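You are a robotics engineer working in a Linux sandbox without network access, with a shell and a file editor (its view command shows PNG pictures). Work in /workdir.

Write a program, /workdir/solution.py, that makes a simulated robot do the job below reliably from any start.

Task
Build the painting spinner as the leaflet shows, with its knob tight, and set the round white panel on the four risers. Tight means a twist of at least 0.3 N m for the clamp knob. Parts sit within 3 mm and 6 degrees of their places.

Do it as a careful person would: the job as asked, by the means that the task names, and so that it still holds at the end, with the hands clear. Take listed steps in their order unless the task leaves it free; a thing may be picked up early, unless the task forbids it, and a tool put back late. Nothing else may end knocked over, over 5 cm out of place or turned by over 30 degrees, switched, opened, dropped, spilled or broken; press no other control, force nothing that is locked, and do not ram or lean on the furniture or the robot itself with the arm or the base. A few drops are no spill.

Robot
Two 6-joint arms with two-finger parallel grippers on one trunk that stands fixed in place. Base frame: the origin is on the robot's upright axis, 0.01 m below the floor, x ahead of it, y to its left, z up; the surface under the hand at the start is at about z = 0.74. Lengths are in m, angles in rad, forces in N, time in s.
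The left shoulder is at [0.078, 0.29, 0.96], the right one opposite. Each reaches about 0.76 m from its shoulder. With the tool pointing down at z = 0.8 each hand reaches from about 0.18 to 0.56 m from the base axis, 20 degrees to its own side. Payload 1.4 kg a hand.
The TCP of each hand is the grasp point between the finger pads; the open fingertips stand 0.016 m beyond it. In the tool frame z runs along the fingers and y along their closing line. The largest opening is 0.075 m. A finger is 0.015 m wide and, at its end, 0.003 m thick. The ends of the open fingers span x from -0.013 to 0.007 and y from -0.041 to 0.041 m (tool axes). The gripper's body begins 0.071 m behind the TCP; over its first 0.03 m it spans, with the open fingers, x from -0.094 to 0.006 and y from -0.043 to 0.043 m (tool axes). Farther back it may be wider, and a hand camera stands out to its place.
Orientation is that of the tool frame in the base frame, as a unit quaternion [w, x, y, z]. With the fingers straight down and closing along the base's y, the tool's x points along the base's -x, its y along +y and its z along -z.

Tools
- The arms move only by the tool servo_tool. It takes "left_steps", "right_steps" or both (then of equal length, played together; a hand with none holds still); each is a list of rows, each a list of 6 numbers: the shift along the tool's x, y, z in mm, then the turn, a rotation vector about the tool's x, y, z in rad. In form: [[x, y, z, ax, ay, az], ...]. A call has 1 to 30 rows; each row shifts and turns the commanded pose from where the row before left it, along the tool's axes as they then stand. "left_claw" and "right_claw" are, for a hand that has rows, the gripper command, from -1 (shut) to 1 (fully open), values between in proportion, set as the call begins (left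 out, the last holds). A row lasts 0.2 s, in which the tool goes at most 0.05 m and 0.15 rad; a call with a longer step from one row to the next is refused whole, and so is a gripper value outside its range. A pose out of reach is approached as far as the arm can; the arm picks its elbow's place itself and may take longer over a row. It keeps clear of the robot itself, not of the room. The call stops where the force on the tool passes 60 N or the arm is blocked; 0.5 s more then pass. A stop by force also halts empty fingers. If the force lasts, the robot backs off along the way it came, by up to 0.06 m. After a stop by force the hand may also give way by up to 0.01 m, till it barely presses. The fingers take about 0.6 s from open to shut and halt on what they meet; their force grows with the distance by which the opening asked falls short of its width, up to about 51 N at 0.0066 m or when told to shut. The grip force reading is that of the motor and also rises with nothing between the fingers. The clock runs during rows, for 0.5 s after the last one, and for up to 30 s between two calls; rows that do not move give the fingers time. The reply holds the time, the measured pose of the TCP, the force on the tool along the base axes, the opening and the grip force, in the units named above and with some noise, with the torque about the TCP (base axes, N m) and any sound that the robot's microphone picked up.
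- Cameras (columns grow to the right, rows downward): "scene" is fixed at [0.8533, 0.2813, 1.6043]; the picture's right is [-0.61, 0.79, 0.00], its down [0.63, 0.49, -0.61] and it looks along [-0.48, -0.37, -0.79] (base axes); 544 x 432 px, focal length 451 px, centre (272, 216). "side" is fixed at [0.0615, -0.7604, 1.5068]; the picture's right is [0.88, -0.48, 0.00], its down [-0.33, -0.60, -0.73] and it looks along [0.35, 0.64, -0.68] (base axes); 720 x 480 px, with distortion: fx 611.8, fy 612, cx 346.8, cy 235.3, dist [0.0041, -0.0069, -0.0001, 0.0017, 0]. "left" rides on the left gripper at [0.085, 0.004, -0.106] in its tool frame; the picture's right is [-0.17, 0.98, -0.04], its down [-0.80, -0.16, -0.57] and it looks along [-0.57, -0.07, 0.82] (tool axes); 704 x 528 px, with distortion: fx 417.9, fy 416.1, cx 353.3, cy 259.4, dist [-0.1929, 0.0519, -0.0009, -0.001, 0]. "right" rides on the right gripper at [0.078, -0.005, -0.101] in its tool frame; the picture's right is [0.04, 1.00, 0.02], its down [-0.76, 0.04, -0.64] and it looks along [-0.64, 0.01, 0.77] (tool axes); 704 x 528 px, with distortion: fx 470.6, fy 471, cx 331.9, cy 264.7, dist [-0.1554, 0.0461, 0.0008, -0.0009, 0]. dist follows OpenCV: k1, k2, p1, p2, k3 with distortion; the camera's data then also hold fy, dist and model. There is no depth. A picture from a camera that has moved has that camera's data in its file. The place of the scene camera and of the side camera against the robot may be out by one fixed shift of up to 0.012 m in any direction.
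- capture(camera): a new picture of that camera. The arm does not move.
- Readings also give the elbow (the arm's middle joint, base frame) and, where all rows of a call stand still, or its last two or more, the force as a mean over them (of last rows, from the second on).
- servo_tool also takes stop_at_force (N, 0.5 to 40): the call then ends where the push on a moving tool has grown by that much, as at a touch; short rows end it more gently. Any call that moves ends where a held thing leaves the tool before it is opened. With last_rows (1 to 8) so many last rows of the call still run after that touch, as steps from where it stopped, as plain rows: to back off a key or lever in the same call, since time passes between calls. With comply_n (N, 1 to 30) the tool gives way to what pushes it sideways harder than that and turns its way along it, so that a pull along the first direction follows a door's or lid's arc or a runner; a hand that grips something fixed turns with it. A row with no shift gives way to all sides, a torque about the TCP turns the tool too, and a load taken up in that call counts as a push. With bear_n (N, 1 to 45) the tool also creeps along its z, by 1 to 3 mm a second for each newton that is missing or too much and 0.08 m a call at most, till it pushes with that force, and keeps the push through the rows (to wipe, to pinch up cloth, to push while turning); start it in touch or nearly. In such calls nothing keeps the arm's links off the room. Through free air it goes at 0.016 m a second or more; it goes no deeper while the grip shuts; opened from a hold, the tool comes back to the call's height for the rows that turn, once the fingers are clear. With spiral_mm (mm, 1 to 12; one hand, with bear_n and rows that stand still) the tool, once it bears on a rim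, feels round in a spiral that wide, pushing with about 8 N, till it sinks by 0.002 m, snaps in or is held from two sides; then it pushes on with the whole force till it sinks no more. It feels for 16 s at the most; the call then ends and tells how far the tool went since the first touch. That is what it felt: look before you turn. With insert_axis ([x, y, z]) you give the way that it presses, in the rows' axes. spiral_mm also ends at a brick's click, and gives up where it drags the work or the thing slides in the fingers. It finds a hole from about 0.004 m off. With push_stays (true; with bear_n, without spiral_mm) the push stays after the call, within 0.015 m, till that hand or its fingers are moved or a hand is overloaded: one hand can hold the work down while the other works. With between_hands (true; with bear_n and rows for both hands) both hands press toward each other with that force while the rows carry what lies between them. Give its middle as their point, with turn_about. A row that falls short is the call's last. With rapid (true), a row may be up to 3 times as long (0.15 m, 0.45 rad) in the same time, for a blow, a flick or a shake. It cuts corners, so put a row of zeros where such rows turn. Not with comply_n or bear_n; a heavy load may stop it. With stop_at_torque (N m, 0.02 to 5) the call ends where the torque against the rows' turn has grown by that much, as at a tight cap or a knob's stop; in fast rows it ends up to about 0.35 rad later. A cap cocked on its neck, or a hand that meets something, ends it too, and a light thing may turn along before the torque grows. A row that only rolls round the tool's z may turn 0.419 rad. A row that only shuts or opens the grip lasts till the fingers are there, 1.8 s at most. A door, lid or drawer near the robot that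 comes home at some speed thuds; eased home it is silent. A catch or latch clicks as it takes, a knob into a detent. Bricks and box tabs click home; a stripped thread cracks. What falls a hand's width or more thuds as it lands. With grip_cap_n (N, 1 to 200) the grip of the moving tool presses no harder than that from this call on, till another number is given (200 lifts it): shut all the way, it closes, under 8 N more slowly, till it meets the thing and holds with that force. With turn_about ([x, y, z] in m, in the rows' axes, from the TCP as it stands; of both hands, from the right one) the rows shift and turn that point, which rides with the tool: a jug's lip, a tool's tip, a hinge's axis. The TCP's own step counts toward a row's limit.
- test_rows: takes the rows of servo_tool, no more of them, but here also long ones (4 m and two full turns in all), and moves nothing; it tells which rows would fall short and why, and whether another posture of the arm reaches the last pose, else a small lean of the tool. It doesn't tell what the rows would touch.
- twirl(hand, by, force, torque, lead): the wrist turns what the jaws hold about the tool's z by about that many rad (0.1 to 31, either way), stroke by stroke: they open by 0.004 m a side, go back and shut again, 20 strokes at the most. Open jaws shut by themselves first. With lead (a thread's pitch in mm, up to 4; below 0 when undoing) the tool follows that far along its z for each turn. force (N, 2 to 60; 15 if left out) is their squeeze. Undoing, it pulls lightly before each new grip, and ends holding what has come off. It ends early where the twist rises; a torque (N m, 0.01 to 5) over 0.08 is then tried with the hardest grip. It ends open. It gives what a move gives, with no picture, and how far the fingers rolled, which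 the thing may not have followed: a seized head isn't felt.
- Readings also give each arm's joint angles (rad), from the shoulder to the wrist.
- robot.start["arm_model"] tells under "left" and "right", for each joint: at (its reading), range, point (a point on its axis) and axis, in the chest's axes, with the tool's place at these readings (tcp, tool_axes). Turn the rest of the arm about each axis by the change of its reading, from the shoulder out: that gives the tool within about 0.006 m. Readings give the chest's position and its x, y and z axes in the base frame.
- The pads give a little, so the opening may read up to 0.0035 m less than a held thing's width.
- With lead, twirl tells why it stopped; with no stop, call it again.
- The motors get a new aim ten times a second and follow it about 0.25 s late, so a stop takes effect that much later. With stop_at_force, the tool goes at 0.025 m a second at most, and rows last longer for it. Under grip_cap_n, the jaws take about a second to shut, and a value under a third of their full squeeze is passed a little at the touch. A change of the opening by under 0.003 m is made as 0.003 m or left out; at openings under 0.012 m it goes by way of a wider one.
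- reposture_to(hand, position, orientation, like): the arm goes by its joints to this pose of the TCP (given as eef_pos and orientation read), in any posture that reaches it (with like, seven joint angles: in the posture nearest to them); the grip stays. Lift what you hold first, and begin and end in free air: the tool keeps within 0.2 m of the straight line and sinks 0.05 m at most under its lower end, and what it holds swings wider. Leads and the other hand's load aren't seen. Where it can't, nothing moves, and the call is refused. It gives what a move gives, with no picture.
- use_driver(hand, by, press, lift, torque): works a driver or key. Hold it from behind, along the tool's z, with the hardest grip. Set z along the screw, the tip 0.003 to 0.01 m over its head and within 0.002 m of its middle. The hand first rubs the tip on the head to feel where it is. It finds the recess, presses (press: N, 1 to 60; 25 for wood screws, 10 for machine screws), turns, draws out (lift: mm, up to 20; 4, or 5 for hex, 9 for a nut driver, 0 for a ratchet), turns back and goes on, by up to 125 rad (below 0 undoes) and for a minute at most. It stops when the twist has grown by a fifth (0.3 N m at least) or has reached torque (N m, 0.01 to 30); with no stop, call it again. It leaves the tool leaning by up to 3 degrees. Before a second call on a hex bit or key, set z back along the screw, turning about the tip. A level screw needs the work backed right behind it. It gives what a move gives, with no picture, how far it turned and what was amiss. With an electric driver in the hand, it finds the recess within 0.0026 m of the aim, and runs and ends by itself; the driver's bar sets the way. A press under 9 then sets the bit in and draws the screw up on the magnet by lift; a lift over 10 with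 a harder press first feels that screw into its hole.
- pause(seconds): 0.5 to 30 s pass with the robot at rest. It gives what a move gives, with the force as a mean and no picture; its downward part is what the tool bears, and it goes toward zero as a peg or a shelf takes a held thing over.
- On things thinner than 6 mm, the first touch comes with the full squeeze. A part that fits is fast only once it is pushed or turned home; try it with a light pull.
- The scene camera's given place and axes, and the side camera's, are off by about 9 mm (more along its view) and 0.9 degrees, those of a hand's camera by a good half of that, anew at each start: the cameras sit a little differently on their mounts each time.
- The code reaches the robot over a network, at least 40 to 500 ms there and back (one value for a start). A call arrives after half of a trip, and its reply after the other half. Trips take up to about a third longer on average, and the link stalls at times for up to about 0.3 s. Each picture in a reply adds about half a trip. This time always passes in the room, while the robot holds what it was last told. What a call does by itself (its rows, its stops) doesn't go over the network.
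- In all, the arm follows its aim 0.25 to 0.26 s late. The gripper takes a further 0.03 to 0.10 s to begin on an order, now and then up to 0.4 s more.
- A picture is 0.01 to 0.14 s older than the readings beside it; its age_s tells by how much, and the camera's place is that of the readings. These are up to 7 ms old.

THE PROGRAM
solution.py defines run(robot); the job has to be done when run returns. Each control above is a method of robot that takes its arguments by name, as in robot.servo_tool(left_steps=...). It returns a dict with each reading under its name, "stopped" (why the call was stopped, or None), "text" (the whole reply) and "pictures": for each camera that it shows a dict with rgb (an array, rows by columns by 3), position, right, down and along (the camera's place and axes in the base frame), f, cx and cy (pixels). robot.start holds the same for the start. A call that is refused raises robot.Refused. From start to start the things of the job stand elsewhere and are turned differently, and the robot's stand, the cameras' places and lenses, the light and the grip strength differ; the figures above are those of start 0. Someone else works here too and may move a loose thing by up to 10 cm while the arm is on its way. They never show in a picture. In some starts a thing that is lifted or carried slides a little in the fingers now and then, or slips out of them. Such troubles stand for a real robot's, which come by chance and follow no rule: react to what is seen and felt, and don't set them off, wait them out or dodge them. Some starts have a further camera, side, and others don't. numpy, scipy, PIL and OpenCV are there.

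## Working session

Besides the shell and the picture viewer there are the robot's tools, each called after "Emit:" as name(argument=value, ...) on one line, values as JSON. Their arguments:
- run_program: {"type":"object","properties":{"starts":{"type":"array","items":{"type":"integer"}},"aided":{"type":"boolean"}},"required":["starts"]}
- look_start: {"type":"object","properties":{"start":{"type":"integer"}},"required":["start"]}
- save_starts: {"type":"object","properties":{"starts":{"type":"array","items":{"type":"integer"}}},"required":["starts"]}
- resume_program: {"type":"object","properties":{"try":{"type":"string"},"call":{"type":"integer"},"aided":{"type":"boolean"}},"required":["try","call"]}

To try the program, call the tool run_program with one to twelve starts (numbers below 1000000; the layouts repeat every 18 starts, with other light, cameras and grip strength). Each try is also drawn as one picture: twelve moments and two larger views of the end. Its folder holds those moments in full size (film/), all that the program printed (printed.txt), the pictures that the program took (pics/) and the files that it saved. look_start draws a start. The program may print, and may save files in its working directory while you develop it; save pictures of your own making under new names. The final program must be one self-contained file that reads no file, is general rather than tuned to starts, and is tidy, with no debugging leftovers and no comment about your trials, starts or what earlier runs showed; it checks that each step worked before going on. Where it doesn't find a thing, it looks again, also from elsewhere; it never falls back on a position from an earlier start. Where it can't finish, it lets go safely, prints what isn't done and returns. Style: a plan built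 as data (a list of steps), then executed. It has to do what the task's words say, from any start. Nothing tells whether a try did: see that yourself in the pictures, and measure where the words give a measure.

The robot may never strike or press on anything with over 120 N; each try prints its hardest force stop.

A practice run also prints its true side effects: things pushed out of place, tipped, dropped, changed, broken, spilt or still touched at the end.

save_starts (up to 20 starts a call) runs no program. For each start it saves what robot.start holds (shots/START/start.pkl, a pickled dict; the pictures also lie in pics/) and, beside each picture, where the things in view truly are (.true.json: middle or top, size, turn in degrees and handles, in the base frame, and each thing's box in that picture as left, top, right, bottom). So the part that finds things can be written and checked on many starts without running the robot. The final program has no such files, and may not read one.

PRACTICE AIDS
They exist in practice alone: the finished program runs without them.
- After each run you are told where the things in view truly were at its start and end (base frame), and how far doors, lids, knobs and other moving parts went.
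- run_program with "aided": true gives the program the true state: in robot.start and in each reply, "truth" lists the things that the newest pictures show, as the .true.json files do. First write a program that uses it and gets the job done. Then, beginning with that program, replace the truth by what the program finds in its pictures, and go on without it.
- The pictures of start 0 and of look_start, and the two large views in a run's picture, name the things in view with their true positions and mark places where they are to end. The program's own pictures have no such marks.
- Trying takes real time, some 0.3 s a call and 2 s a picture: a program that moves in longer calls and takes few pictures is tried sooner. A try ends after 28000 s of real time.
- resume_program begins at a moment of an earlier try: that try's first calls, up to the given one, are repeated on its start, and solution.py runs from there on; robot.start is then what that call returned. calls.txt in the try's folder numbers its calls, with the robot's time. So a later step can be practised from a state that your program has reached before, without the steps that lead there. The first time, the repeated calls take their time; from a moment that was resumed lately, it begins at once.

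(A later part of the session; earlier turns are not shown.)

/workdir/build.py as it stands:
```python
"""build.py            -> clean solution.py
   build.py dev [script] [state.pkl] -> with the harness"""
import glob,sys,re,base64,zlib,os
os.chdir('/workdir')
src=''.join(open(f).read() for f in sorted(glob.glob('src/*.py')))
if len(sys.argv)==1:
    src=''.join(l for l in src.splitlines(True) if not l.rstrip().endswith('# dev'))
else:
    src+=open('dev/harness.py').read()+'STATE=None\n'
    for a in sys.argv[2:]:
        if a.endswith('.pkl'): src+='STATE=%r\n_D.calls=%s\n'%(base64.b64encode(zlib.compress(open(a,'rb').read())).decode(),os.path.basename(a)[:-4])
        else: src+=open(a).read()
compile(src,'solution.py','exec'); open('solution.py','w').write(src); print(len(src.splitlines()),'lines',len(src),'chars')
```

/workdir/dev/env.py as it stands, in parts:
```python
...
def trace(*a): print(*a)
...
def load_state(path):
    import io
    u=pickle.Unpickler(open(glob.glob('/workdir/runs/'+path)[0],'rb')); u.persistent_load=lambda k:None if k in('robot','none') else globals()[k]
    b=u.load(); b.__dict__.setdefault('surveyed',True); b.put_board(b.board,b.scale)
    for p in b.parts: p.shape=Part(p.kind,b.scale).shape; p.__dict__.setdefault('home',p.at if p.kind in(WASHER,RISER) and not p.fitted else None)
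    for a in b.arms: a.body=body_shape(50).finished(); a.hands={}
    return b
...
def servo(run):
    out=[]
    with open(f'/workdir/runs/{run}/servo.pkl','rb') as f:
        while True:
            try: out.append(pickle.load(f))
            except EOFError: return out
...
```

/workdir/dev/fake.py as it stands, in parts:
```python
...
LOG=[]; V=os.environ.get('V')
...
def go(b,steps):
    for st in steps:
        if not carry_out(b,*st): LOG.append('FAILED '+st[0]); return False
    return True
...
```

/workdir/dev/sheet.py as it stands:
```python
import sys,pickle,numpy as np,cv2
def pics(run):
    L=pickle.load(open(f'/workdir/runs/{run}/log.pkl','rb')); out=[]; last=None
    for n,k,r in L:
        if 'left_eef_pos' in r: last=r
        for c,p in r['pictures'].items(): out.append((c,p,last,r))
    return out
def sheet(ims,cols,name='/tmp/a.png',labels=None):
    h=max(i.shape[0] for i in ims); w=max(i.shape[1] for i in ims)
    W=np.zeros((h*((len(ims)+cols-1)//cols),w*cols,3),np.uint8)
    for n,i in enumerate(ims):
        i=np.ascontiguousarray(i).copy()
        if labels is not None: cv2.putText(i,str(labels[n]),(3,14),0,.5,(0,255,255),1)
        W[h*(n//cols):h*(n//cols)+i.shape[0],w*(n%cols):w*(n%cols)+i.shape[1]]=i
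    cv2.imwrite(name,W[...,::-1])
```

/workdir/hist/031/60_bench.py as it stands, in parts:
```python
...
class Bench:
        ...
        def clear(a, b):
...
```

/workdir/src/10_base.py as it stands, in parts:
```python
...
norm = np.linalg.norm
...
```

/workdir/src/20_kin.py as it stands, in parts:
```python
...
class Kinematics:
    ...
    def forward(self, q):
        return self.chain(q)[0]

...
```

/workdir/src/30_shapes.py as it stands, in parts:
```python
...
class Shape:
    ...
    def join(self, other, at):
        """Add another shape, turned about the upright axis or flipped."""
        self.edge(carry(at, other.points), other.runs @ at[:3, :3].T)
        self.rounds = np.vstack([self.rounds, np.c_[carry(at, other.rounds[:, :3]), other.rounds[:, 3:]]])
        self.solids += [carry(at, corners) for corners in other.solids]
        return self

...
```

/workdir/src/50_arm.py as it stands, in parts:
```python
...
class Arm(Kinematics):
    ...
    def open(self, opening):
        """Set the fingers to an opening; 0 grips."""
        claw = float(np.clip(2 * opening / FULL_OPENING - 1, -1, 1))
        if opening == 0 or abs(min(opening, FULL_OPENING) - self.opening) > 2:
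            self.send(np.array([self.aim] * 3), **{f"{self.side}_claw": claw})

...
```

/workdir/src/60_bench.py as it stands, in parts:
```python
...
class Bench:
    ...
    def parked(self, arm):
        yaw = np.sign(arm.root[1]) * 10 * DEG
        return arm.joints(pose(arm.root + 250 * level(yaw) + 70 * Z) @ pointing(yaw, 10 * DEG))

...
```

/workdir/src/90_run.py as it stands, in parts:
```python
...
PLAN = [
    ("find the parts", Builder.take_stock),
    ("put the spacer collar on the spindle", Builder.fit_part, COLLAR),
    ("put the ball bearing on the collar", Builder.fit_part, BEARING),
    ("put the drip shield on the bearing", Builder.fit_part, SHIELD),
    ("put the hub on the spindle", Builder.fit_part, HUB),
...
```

```bash
cd /workdir/dev && cat > t_states.py <<'EOF'
"""t_states.py RUN... : planning-only run from the survey state of real runs"""
__name__='x'
exec(open('/workdir/dev/fake.py').read())
for r in sys.argv[1:]:
    t0=time.time(); LOG.clear(); c=min(int(f[:-4]) for f in os.listdir(f'/workdir/runs/{r}/states'))
    b=load_state(f'{r}/states/{c}.pkl'); b.robot=R
    if any(p.lost or p.fitted for p in b.parts) or not b.parts: print(r,'skipped'); continue
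    for a in b.arms: a.b=b; a.aim=a.read=a.forward(b.parked(a)); a.opening=75
    go(b,PLAN[1:]); print(r,'L%d'%(int(r.split('start')[1])%18),' '.join(LOG),'%.0fs'%(time.time()-t0),flush=True)
EOF
cat > t_force.py <<'EOF'
exec(open('/workdir/dev/env.py').read())
import collections
tot=collections.defaultdict(list)
for run in sys.argv[1:]:
    T=[l.split(None,1) for l in open(f'/workdir/runs/{run}/trace.txt') if l[:1].isdigit()]
    T=[(int(a),b.split()) for a,b in T if b.split()[0] in('take','gripped','lined','hover','spin','turn','brace','down','low','panel','TROUBLE','CHECKPOINT') or ' held ' in b or ' seated ' in b]
    seg={}
    for c,k,r in servo(run):
        h='left' if 'left_steps' in k else 'right'; f=norm(r[h+'_ft_force'])
        prev=[t for t in T if t[0]<c]
        if not prev: key=(0,'survey')
        else:
            w=prev[-1][1]; takes=[t for t in prev if t[1][0]=='take']
            key=(prev[-1][0],(w[1] if w[0].startswith('fit#') else w[0])+(' '+[x for x in takes[-1][1][1:3] if x.isalpha() and x not in('left','right')][-1] if takes and w[0] not in ('spin','turn') else ''))
        if f>seg.get(key,(0,))[0]: seg[key]=(f,c)
    for (c0,n),(f,c) in seg.items(): tot[n].append((round(f),run[:3]+'/'+run[9:],c))
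for n,l in sorted(tot.items()):
    l.sort(reverse=True); print('%-20s n%d med%d'%(n,len(l),np.median([x[0] for x in l])),' '.join('%dN %s:%d'%x for x in l[:4] if x[0]>8))
EOF
OMP_NUM_THREADS=1 python t_force.py $(cd ../runs; ls -d 043_* 037_*)
cd ../runs; L=$(for r in 03[2-9]_* 04[0-3]_*; do s=${r#*start}; [ -d $r/states ] && echo "$((s%18)) $r"; done | awk '$1==3||$1==12||$1==9||$1==6||$1==14||$1==4||$1==8{print $2}'); echo $L | wc -w; cd ../dev; (echo $L | OMP_NUM_THREADS=1 xargs -n 2 -P 2 python t_states.py > /tmp/st.txt 2>&1 &) 
```

```text
survey               n24 med4 
t1001                n1 med2 
t1002                n1 med2 
t1004                n1 med2 
t1006                n2 med2 
t1007                n1 med4 
t1008                n1 med2 
t1009                n1 med3 
t1010                n1 med3 
t1011                n2 med2 
t1014                n2 med3 
t1016                n3 med2 
t1018                n1 med2 
t1021                n1 med2 
t1022                n1 med2 
t1023                n1 med5 
t1026                n1 med1 
t1027                n1 med2 
t1028                n1 med3 
t1029                n2 med2 
t1031                n1 med2 
t1035                n2 med2 
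t1036                n1 med2 
t1038                n1 med1 
t1043                n1 med3 
t1044                n1 med4 
t1046                n2 med3 
t1047                n1 med3 
t1048                n1 med3 
t1049                n3 med2 
t105                 n1 med2 
t1050                n1 med3 
t1053                n1 med2 
t1054                n2 med2 
t1058                n2 med3 
t1059                n1 med2 
t106                 n1 med3 
t1060                n2 med2 
t1067                n1 med3 
t1070                n1 med2 
t1074                n1 med4 
t1075                n3 med2 
t1076                n2 med3 
t1078                n3 med3 
t1079                n1 med2 
t1080                n1 med2 
t1081                n2 med3 
t1084                n1 med5 
t1085                n2 med3 
t1091                n1 med4 
t1092                n2 med3 
t1093                n1 med3 
t1097                n2 med2 
t1098                n1 med3 
t1099                n1 med2 
t110                 n1 med3 
t1100                n4 med3 
t1101                n1 med2 
t1102                n1 med3 
t1107                n1 med1 
t1108                n3 med2 
t1110                n2 med2 
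t1113                n3 med5 
t1116                n1 med3 
t1117                n2 med3 
t1119                n1 med1 
t1123                n3 med3 
t1124                n2 med3 
t1125                n2 med3 
t1128                n1 med2 
t1129                n2 med3 
t113                 n3 med2 
t1130                n2 med4 
t1133                n1 med4 
t1136                n2 med3 
t1137                n1 med3 
t1139                n1 med3 
t114                 n2 med2 
t1140                n1 med3 
t1141                n1 med3 
t1144                n1 med3 
t1146                n3 med2 
t1148                n1 med2 
t115                 n2 med3 
t1150                n1 med3 
t1151                n1 med3 
t1152                n1 med2 
t1154                n1 med2 
t1155                n1 med2 
t1156                n2 med3 
t1157                n1 med2 
t1158                n1 med2 
t1159                n1 med3 
t1162                n2 med2 
t1164                n2 med2 
t1165                n1 med5 
t1166                n4 med2 
t1167                n1 med4 
t1168                n2 med3 
t1169                n2 med4 
t117                 n1 med3 
t1170                n1 med6 
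t1172                n2 med3 
t1174                n1 med3 
t1177                n1 med2 
t1178                n1 med5 
t1179                n1 med3 
t118                 n1 med3 
t1180                n1 med4 
t1181                n1 med2 
t1182                n1 med4 
t1185                n1 med2 
t1186                n2 med3 
t1188                n1 med2 
t119                 n1 med4 
t1190                n2 med2 
t1193                n1 med4 
t1194                n1 med3 
t1196                n1 med2 
t1198                n1 med3 
t1202                n2 med3 
t1204                n1 med2 
t1206                n1 med2 
t1207                n2 med2 
t1208                n1 med3 
t1210                n1 med7 
t1212                n1 med2 
t1216                n1 med2 
t1218                n1 med3 
t1219                n1 med3 
t122                 n1 med3 
t1222                n1 med3 
t1224                n1 med4 
t1225                n2 med3 
t1226                n1 med5 
t1228                n1 med3 
t123                 n1 med3 
t1231                n1 med4 
t1233                n1 med3 
t1234                n3 med3 
t1235                n1 med1 
t1236                n1 med2 
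t1237                n1 med4 
t124                 n3 med3 11N 043/192:66
t1240                n1 med3 
t1241                n2 med2 
t1242                n1 med2 
t1244                n1 med3 
t1246                n2 med2 
t1250                n2 med3 
t1251                n1 med3 
t1252                n1 med3 
t1256                n2 med2 
t1258                n1 med2 
t1260                n1 med3 
t1262                n4 med2 
t1266                n2 med3 
t1268                n1 med3 
t127                 n1 med2 
t1270                n1 med3 
t1273                n2 med4 
t1276                n1 med2 
t1278                n2 med3 
t1279                n2 med2 
t128                 n2 med2 
t1280                n1 med4 
t1282                n1 med3 
t1283                n2 med3 
t1287                n1 med5 
t1288                n1 med2 
t129                 n1 med3 
t1290                n1 med3 
t1293                n1 med3 
t1294                n2 med2 
t1295                n1 med4 
t1299                n1 med4 
t130                 n1 med2 
t1300                n1 med4 
t1302                n1 med2 
t131                 n1 med4 
t1310                n2 med3 
t1311                n2 med3 
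t1315                n1 med3 
t1317                n1 med3 
t132                 n1 med3 
t1320                n2 med3 
t1322                n1 med3 
t1324                n1 med2 
t1327                n1 med2 
t1329                n1 med3 
t1331                n1 med2 
t1333                n1 med4 
t1334                n1 med3 
t1337                n1 med3 
t1339                n1 med4 
t134                 n1 med3 
t1340                n3 med2 
t1346                n2 med2 
t1347                n2 med2 
t135                 n2 med3 
t1350                n2 med2 
t1351                n1 med2 
t1355                n1 med2 
t136                 n1 med3 
t1365                n1 med2 
t1369                n1 med7 
t1370                n1 med2 
t1371                n1 med1 
t1372                n2 med3 
t1378                n1 med2 
t1379                n1 med2 
t138                 n3 med4 
t1385                n1 med9 9N 043/196:671
t1393                n1 med4 
t1396                n1 med3 
t1399                n1 med2 
t140                 n1 med2 
t1406                n1 med2 
t1408                n1 med2 
t1409                n1 med4 
t1418                n1 med2 
t1419                n1 med2 
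t142                 n4 med4 
t1424                n1 med3 
t1425                n1 med3 
t143                 n1 med8 
t1430                n2 med3 
t1442                n1 med2 
t1445                n1 med5 
t145                 n2 med3 
t1450                n1 med3 
t146                 n2 med2 
t1465                n1 med2 
t147                 n2 med2 
t1471                n1 med1 
t1474                n1 med2 
t148                 n1 med4 
t1483                n1 med3 
t149                 n1 med4 
t1491                n1 med4 
t150                 n3 med2 
t151                 n1 med4 
t1510                n1 med2 
t1513                n1 med2 
t1519                n1 med2 
t1521                n1 med3 
t154                 n1 med2 
t1543                n2 med3 
t155                 n1 med2 
t1556                n1 med3 
t1564                n1 med6 
t157                 n3 med6 
t1576                n1 med2 
t158                 n1 med1 
t159                 n1 med5 
t1598                n1 med4 
t160                 n2 med4 
t162                 n1 med4 
t163                 n2 med6 
t1639                n1 med3 
t1649                n1 med3 
t166                 n2 med2 
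t167                 n1 med2 
t168                 n3 med2 
t1680                n1 med2 
t1685                n1 med2 
t171                 n1 med4 
t172                 n2 med2 
t173                 n2 med3 
t174                 n1 med3 
t178                 n1 med3 
t180                 n2 med2 
t182                 n1 med4 
t184                 n1 med4 
t185                 n3 med3 
t186                 n3 med3 
t187                 n2 med3 
t188                 n2 med3 
t189                 n1 med3 
t191                 n1 med3 
t195                 n1 med3 
t196                 n3 med3 
t197                 n3 med3 
t198                 n1 med3 
t199                 n2 med3 
t200                 n1 med3 
t201                 n1 med2 
t202                 n1 med3 
t204                 n1 med4 
t205                 n1 med2 
t206                 n1 med2 
t207                 n4 med2 
t208                 n2 med3 
t211                 n2 med2 
t212                 n1 med3 
t213                 n1 med4 
t214                 n1 med2 
t215                 n2 med3 
t216                 n2 med3 
t218                 n3 med2 11N 037/188:135
t220                 n1 med6 
t221                 n2 med3 
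t222                 n1 med3 
t224                 n1 med2 
t225                 n3 med3 
t226                 n1 med1 
t227                 n1 med3 
t228                 n2 med3 
t231                 n1 med2 
t232                 n1 med3 
t233                 n2 med4 
t234                 n3 med3 11N 043/209:133
t235                 n2 med1 
t237                 n2 med3 
t238                 n2 med3 
t239                 n2 med2 
t241                 n1 med2 
t242                 n1 med2 
t244                 n2 med3 
t245                 n2 med2 
t247                 n3 med3 
t249                 n1 med2 
t250                 n3 med9 10N 043/209:147 9N 037/173:147
t252                 n3 med3 
t253                 n2 med1 
t255                 n1 med3 
t256                 n3 med2 
t258                 n1 med2 
t259                 n1 med7 
t260                 n1 med3 
t262                 n1 med11 11N 037/176:153
t263                 n2 med3 
t264                 n3 med5 13N 037/180:167
t266                 n2 med2 
t268                 n3 med4 11N 043/209:159
t270                 n1 med6 
t272                 n2 med2 
t273                 n1 med3 
t274                 n2 med2 
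t276                 n1 med2 
t277                 n1 med3 
t278                 n1 med9 9N 043/203:145
t280                 n2 med7 12N 037/180:180
t281                 n2 med4 
t282                 n2 med3 
t283                 n1 med4 
t284                 n2 med3 
t285                 n2 med3 
t287                 n1 med3 
t290                 n1 med2 
t291                 n2 med3 
t292                 n2 med2 
t293                 n1 med2 
t294                 n2 med3 
t295                 n2 med2 
t296                 n1 med3 
t297                 n1 med3 
t300                 n2 med3 
t301                 n1 med3 
t303                 n2 med4 
t304                 n2 med3 
t305                 n2 med3 
t306                 n1 med4 
t307                 n1 med3 
t309                 n2 med2 
t311                 n2 med2 
t313                 n1 med4 
t314                 n3 med4 
t315                 n1 med3 
t316                 n1 med2 
t317                 n1 med3 
t319                 n2 med4 
t320                 n1 med4 
t321                 n3 med3 
t322                 n3 med2 
t323                 n1 med4 
t327                 n1 med3 
t328                 n1 med4 
t329                 n1 med2 
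t330                 n1 med4 
t331                 n4 med2 
t333                 n3 med4 
t336                 n1 med5 
t338                 n1 med4 
t339                 n2 med2 
t341                 n3 med3 
t344                 n3 med3 
t346                 n1 med3 
t347                 n3 med3 
t348                 n1 med3 
t349                 n1 med2 
t351                 n1 med3 
t352                 n2 med3 
t354                 n2 med2 
t355                 n1 med4 
t356                 n2 med2 
t358                 n1 med4 
t359                 n1 med4 
t360                 n2 med2 
t361                 n1 med2 
t362                 n1 med3 
t363                 n1 med3 
t364                 n1 med4 
t365                 n2 med3 
t367                 n1 med3 
t368                 n1 med2 
t369                 n3 med4 
t370                 n5 med4 10N 037/186:178
t372                 n1 med3 
t374                 n1 med3 
t376                 n2 med3 
t378                 n2 med4 
t380                 n2 med2 
t384                 n1 med2 
t385                 n3 med4 11N 043/204:179
t389                 n2 med3 
t390                 n1 med3 
t391                 n3 med3 
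t392                 n1 med3 
t394                 n2 med2 
t395                 n3 med4 
t396                 n1 med3 
t397                 n1 med4 
t398                 n2 med2 
t399                 n2 med3 
t400                 n1 med3 
t401                 n2 med4 
t402                 n1 med10 10N 037/181:259
t403                 n1 med3 
t404                 n4 med2 
t405                 n1 med3 
t407                 n1 med8 
t408                 n2 med3 
t411                 n1 med3 
t413                 n2 med2 
t415                 n2 med3 
t416                 n1 med3 
t417                 n1 med2 
t418                 n2 med2 
t419                 n2 med3 
t420                 n2 med4 
t421                 n1 med3 
t423                 n1 med2 
t424                 n1 med3 
t425                 n4 med3 
t426                 n3 med2 
t428                 n2 med3 
t429                 n1 med2 
t430                 n1 med5 
t431                 n3 med5 
t432                 n1 med2 
t433                 n1 med3 
t436                 n2 med6 10N 043/205:277
t438                 n4 med3 
t440                 n1 med5 
t442                 n1 med2 
t445                 n2 med4 
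t446                 n1 med3 
t447                 n3 med2 
t448                 n3 med4 
t449                 n1 med2 
t450                 n4 med3 
t451                 n2 med2 
t452                 n1 med2 
t453                 n1 med3 
t455                 n1 med3 
t456                 n1 med2 
t457                 n1 med6 
t458                 n2 med4 
t459                 n3 med5 
t460                 n1 med9 9N 037/173:299
t461                 n2 med3 
t462                 n3 med3 
t463                 n2 med3 
t465                 n2 med2 
t466                 n1 med1 
t468                 n1 med2 
t472                 n2 med3 
t473                 n1 med2 
t474                 n2 med8 9N 037/181:302
t476                 n1 med6 
t478                 n3 med3 9N 037/183:284
t479                 n2 med2 
t480                 n1 med8 
t482                 n4 med4 
t483                 n1 med2 
t484                 n2 med3 
t485                 n1 med4 
t486                 n4 med4 
t488                 n1 med2 
t489                 n2 med3 
t490                 n1 med2 
t492                 n3 med3 
t493                 n1 med6 
t494                 n3 med2 
t495                 n1 med2 
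t496                 n3 med2 
t497                 n1 med4 
t499                 n1 med12 12N 043/205:325
t500                 n1 med6 
t501                 n1 med5 
t502                 n2 med3 
t503                 n1 med3 
t504                 n2 med2 
t506                 n1 med7 
t508                 n1 med5 
t511                 n1 med5 
t512                 n3 med3 
t513                 n2 med3 
t514                 n2 med5 
t515                 n2 med7 
t516                 n1 med2 
t519                 n2 med5 
t520                 n2 med4 
t521                 n3 med8 10N 037/181:326
t522                 n1 med6 
t524                 n1 med4 
t525                 n1 med8 
t527                 n2 med3 
t528                 n3 med3 
t530                 n3 med1 
t531                 n1 med11 11N 043/195:333
t532                 n1 med2 
t533                 n1 med2 
t534                 n3 med2 
t536                 n1 med3 
t537                 n3 med4 9N 043/202:335
t538                 n4 med3 
t539                 n2 med2 
t540                 n1 med4 
t541                 n1 med6 
t542                 n2 med5 
t543                 n1 med2 
t544                 n1 med4 
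t547                 n2 med3 
t548                 n1 med7 
t551                 n2 med2 
t552                 n1 med4 
t554                 n3 med5 
t555                 n1 med1 
t556                 n1 med3 
t558                 n1 med9 9N 043/202:348
t560                 n1 med3 
t561                 n1 med1 
t563                 n3 med2 
t564                 n2 med1 
t565                 n1 med15 15N 037/178:348
t566                 n2 med10 13N 037/181:356
t568                 n3 med3 
t569                 n1 med2 
t570                 n1 med2 
t572                 n1 med4 
t573                 n1 med8 
t574                 n1 med10 10N 037/180:388
t576                 n2 med3 
t577                 n2 med4 
t580                 n3 med9 9N 043/207:349 9N 043/205:375
t581                 n2 med6 10N 037/177:378
t583                 n1 med1 
t585                 n1 med3 
t588                 n1 med4 
t589                 n2 med3 
t590                 n1 med2 
t591                 n3 med3 
t592                 n1 med2 
t593                 n1 med2 
t594                 n1 med3 
t595                 n1 med8 
t597                 n1 med12 12N 043/209:364
t600                 n2 med2 
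t601                 n2 med5 
t604                 n1 med2 
t605                 n1 med6 
t606                 n1 med1 
t609                 n1 med8 
t610                 n1 med3 
t612                 n1 med5 
t613                 n1 med1 
t614                 n3 med3 13N 037/175:323
t618                 n2 med2 
t619                 n1 med3 
t620                 n5 med2 
t621                 n1 med3 
t622                 n1 med3 
t624                 n2 med7 11N 037/183:369
t625                 n2 med3 
t626                 n1 med3 
t627                 n1 med2 
t628                 n1 med10 10N 043/202:384
t632                 n1 med9 9N 043/196:316
t634                 n1 med2 
t638                 n2 med9 10N 037/176:362
t639                 n1 med2 
t641                 n1 med4 
t642                 n2 med3 
t649                 n1 med13 13N 043/214:379
t650                 n2 med3 
t651                 n2 med3 
t654                 n1 med2 
t655                 n1 med2 
t656                 n1 med2 
t657                 n1 med3 
t658                 n1 med9 9N 043/207:403
t662                 n1 med8 
t663                 n1 med6 
t664                 n1 med3 
t665                 n1 med7 
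t667                 n3 med4 10N 037/180:441
t669                 n1 med2 
t671                 n1 med3 
t674                 n1 med3 
t675                 n1 med3 
t676                 n2 med5 
t678                 n1 med9 9N 043/207:432
t682                 n1 med3 
t683                 n1 med7 
t686                 n1 med4 
t687                 n1 med4 
t690                 n2 med2 
t691                 n1 med2 
t692                 n1 med2 
t693                 n1 med2 
t696                 n2 med4 
t698                 n1 med2 
t699                 n1 med4 
t702                 n1 med12 12N 037/187:381
t703                 n1 med2 
t704                 n2 med8 14N 037/188:435
t706                 n1 med2 
t708                 n1 med2 
t718                 n1 med3 
t721                 n1 med1 
t724                 n1 med4 
t725                 n1 med2 
t727                 n1 med4 
t728                 n1 med3 
t731                 n1 med5 
t736                 n1 med13 13N 037/186:388
t739                 n1 med3 
t742                 n1 med2 
t746                 n1 med4 
t748                 n1 med4 
t749                 n1 med11 11N 043/192:400
t752                 n1 med1 
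t753                 n1 med2 
t755                 n2 med2 
t760                 n1 med4 
t764                 n1 med7 
t765                 n1 med8 
t771                 n1 med9 9N 043/192:417
t772                 n1 med4 
t776                 n1 med3 
t783                 n2 med2 
t784                 n1 med8 
t790                 n1 med3 
t795                 n1 med9 9N 043/196:411
t804                 n1 med2 
t806                 n3 med3 10N 043/203:416
t808                 n1 med3 
t814                 n2 med3 
t815                 n1 med10 10N 043/207:520
t828                 n1 med12 12N 043/192:438
t839                 n1 med2 
t846                 n2 med3 
t856                 n1 med8 
t858                 n1 med3 
t859                 n1 med5 
t863                 n1 med2 
t876                 n1 med2 
t882                 n1 med2 
t886                 n1 med2 
t889                 n1 med3 
t894                 n1 med3 
t896                 n1 med2 
t909                 n1 med4 
t910                 n1 med3 
t914                 n1 med3 
t917                 n3 med2 
t922                 n1 med14 14N 043/204:453
t924                 n1 med2 
t932                 n2 med2 
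t934                 n1 med2 
t935                 n1 med2 
t939                 n1 med3 
t940                 n1 med4 
t945                 n1 med2 
t948                 n1 med4 
t949                 n1 med5 
t951                 n2 med3 
t952                 n1 med2 
t955                 n1 med2 
t959                 n1 med2 
t960                 n2 med3 
t962                 n1 med3 
t965                 n1 med2 
t966                 n1 med3 
t973                 n1 med2 
t975                 n2 med2 
t978                 n1 med2 
t980                 n1 med2 
t981                 n1 med3 
t983                 n1 med2 
t985                 n1 med2 
t986                 n1 med2 
t987                 n1 med3 
t988                 n2 med3 
t990                 n1 med3 
t991                 n2 med3 
t992                 n2 med2 
t996                 n1 med8 
t998                 n1 med2 
20
```

```bash
for i in $(seq 56); do pgrep -f t_states.py >/dev/null || break; sleep 10; done; wc -l /tmp/st.txt
```

```text
19 /tmp/st.txt
```

```bash
for i in $(seq 56); do pgrep -f "python t_states" >/dev/null || break; [ $(grep -c "s$\|skipped" /tmp/st.txt) -ge 20 ] && break; sleep 10; done; sed 's#/[0-9]*/[0-9]*##g; s/ [a-z]*:[rl][0-3]\.[0-9]//g; s/ ASIDE([0-9>]*)//g; s/ spin-*[0-9]*//g' /tmp/st.txt | cut -c1-170
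```

```text
033_start166 L4 knob:l9.7 br10 br11 pan0.5 53s
032_start147 L3 arm:l4.0 br13 br13 pan3.0 60s
033_start165 L3 coll:l4.4 br16 br16 pan3.0 52s
033_start168 L6 bear:l13.1 br23 br23 pan1.8 64s
033_start170 L8 hub:l10.4 br17 br17 pan1.2 48s
033_start171 L9 hub:l11.4 coll:l9.0 br13 br13 pan0.6 56s
037_start176 L14 knob:l12.5 br12 br12 pan1.0 49s
036_start166 skipped
037_start174 L12 coll:l6.6 DRAG[-90.   9.] shie:l4.1 arm:r9.9 wash:r10.1 knob:l8.8 br9 br10 rise:r6.6 pan1.1 180s
037_start183 L3 coll:l4.0 br17 br17 pan3.0 45s
039_start188 skipped
040_start186 skipped
037_start186 L6 bear:l14.3 br23 br23 pan1.7 64s
037_start188 L8 hub:l11.1 br17 br17 pan1.2 41s
043_start204 L6 bear:l13.3 br23 br23 pan1.6 65s
043_start192 L12 coll:l6.6 DRAG[-90.   9.] shie:l4.0 knob:l5.7 arm:l4.1 wash:r10.2 br10 br10 rise:r6.8 pan1.0 208s
043_start206 L8 coll:r13.4 hub:l13.7 br17 br17 pan1.2 62s
043_start202 L4 knob:l10.0 br11 br10 pan0.7 45s
043_start207 L9 hub:l11.7 coll:l9.3 br19 br19 pan0.6 53s
043_start210 L12 coll:l7.0 DRAG[-90.   9.] shie:l4.1 hub:l4.1 arm:r10.0 wash:r10.2 knob:l8.5 br9 br9 rise:r7.6 pan1.0 159s
```

```bash
cd /workdir && rm -rf hist/045 && cp -r src hist/045 && python build.py dev && grep -n "^STATE" solution.py | cut -c1-60; df -h /workdir | tail -1
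```

```text
2709 lines 139741 chars
2709:STATE=None
/dev/vda        252G   14G   68G  17% /
```

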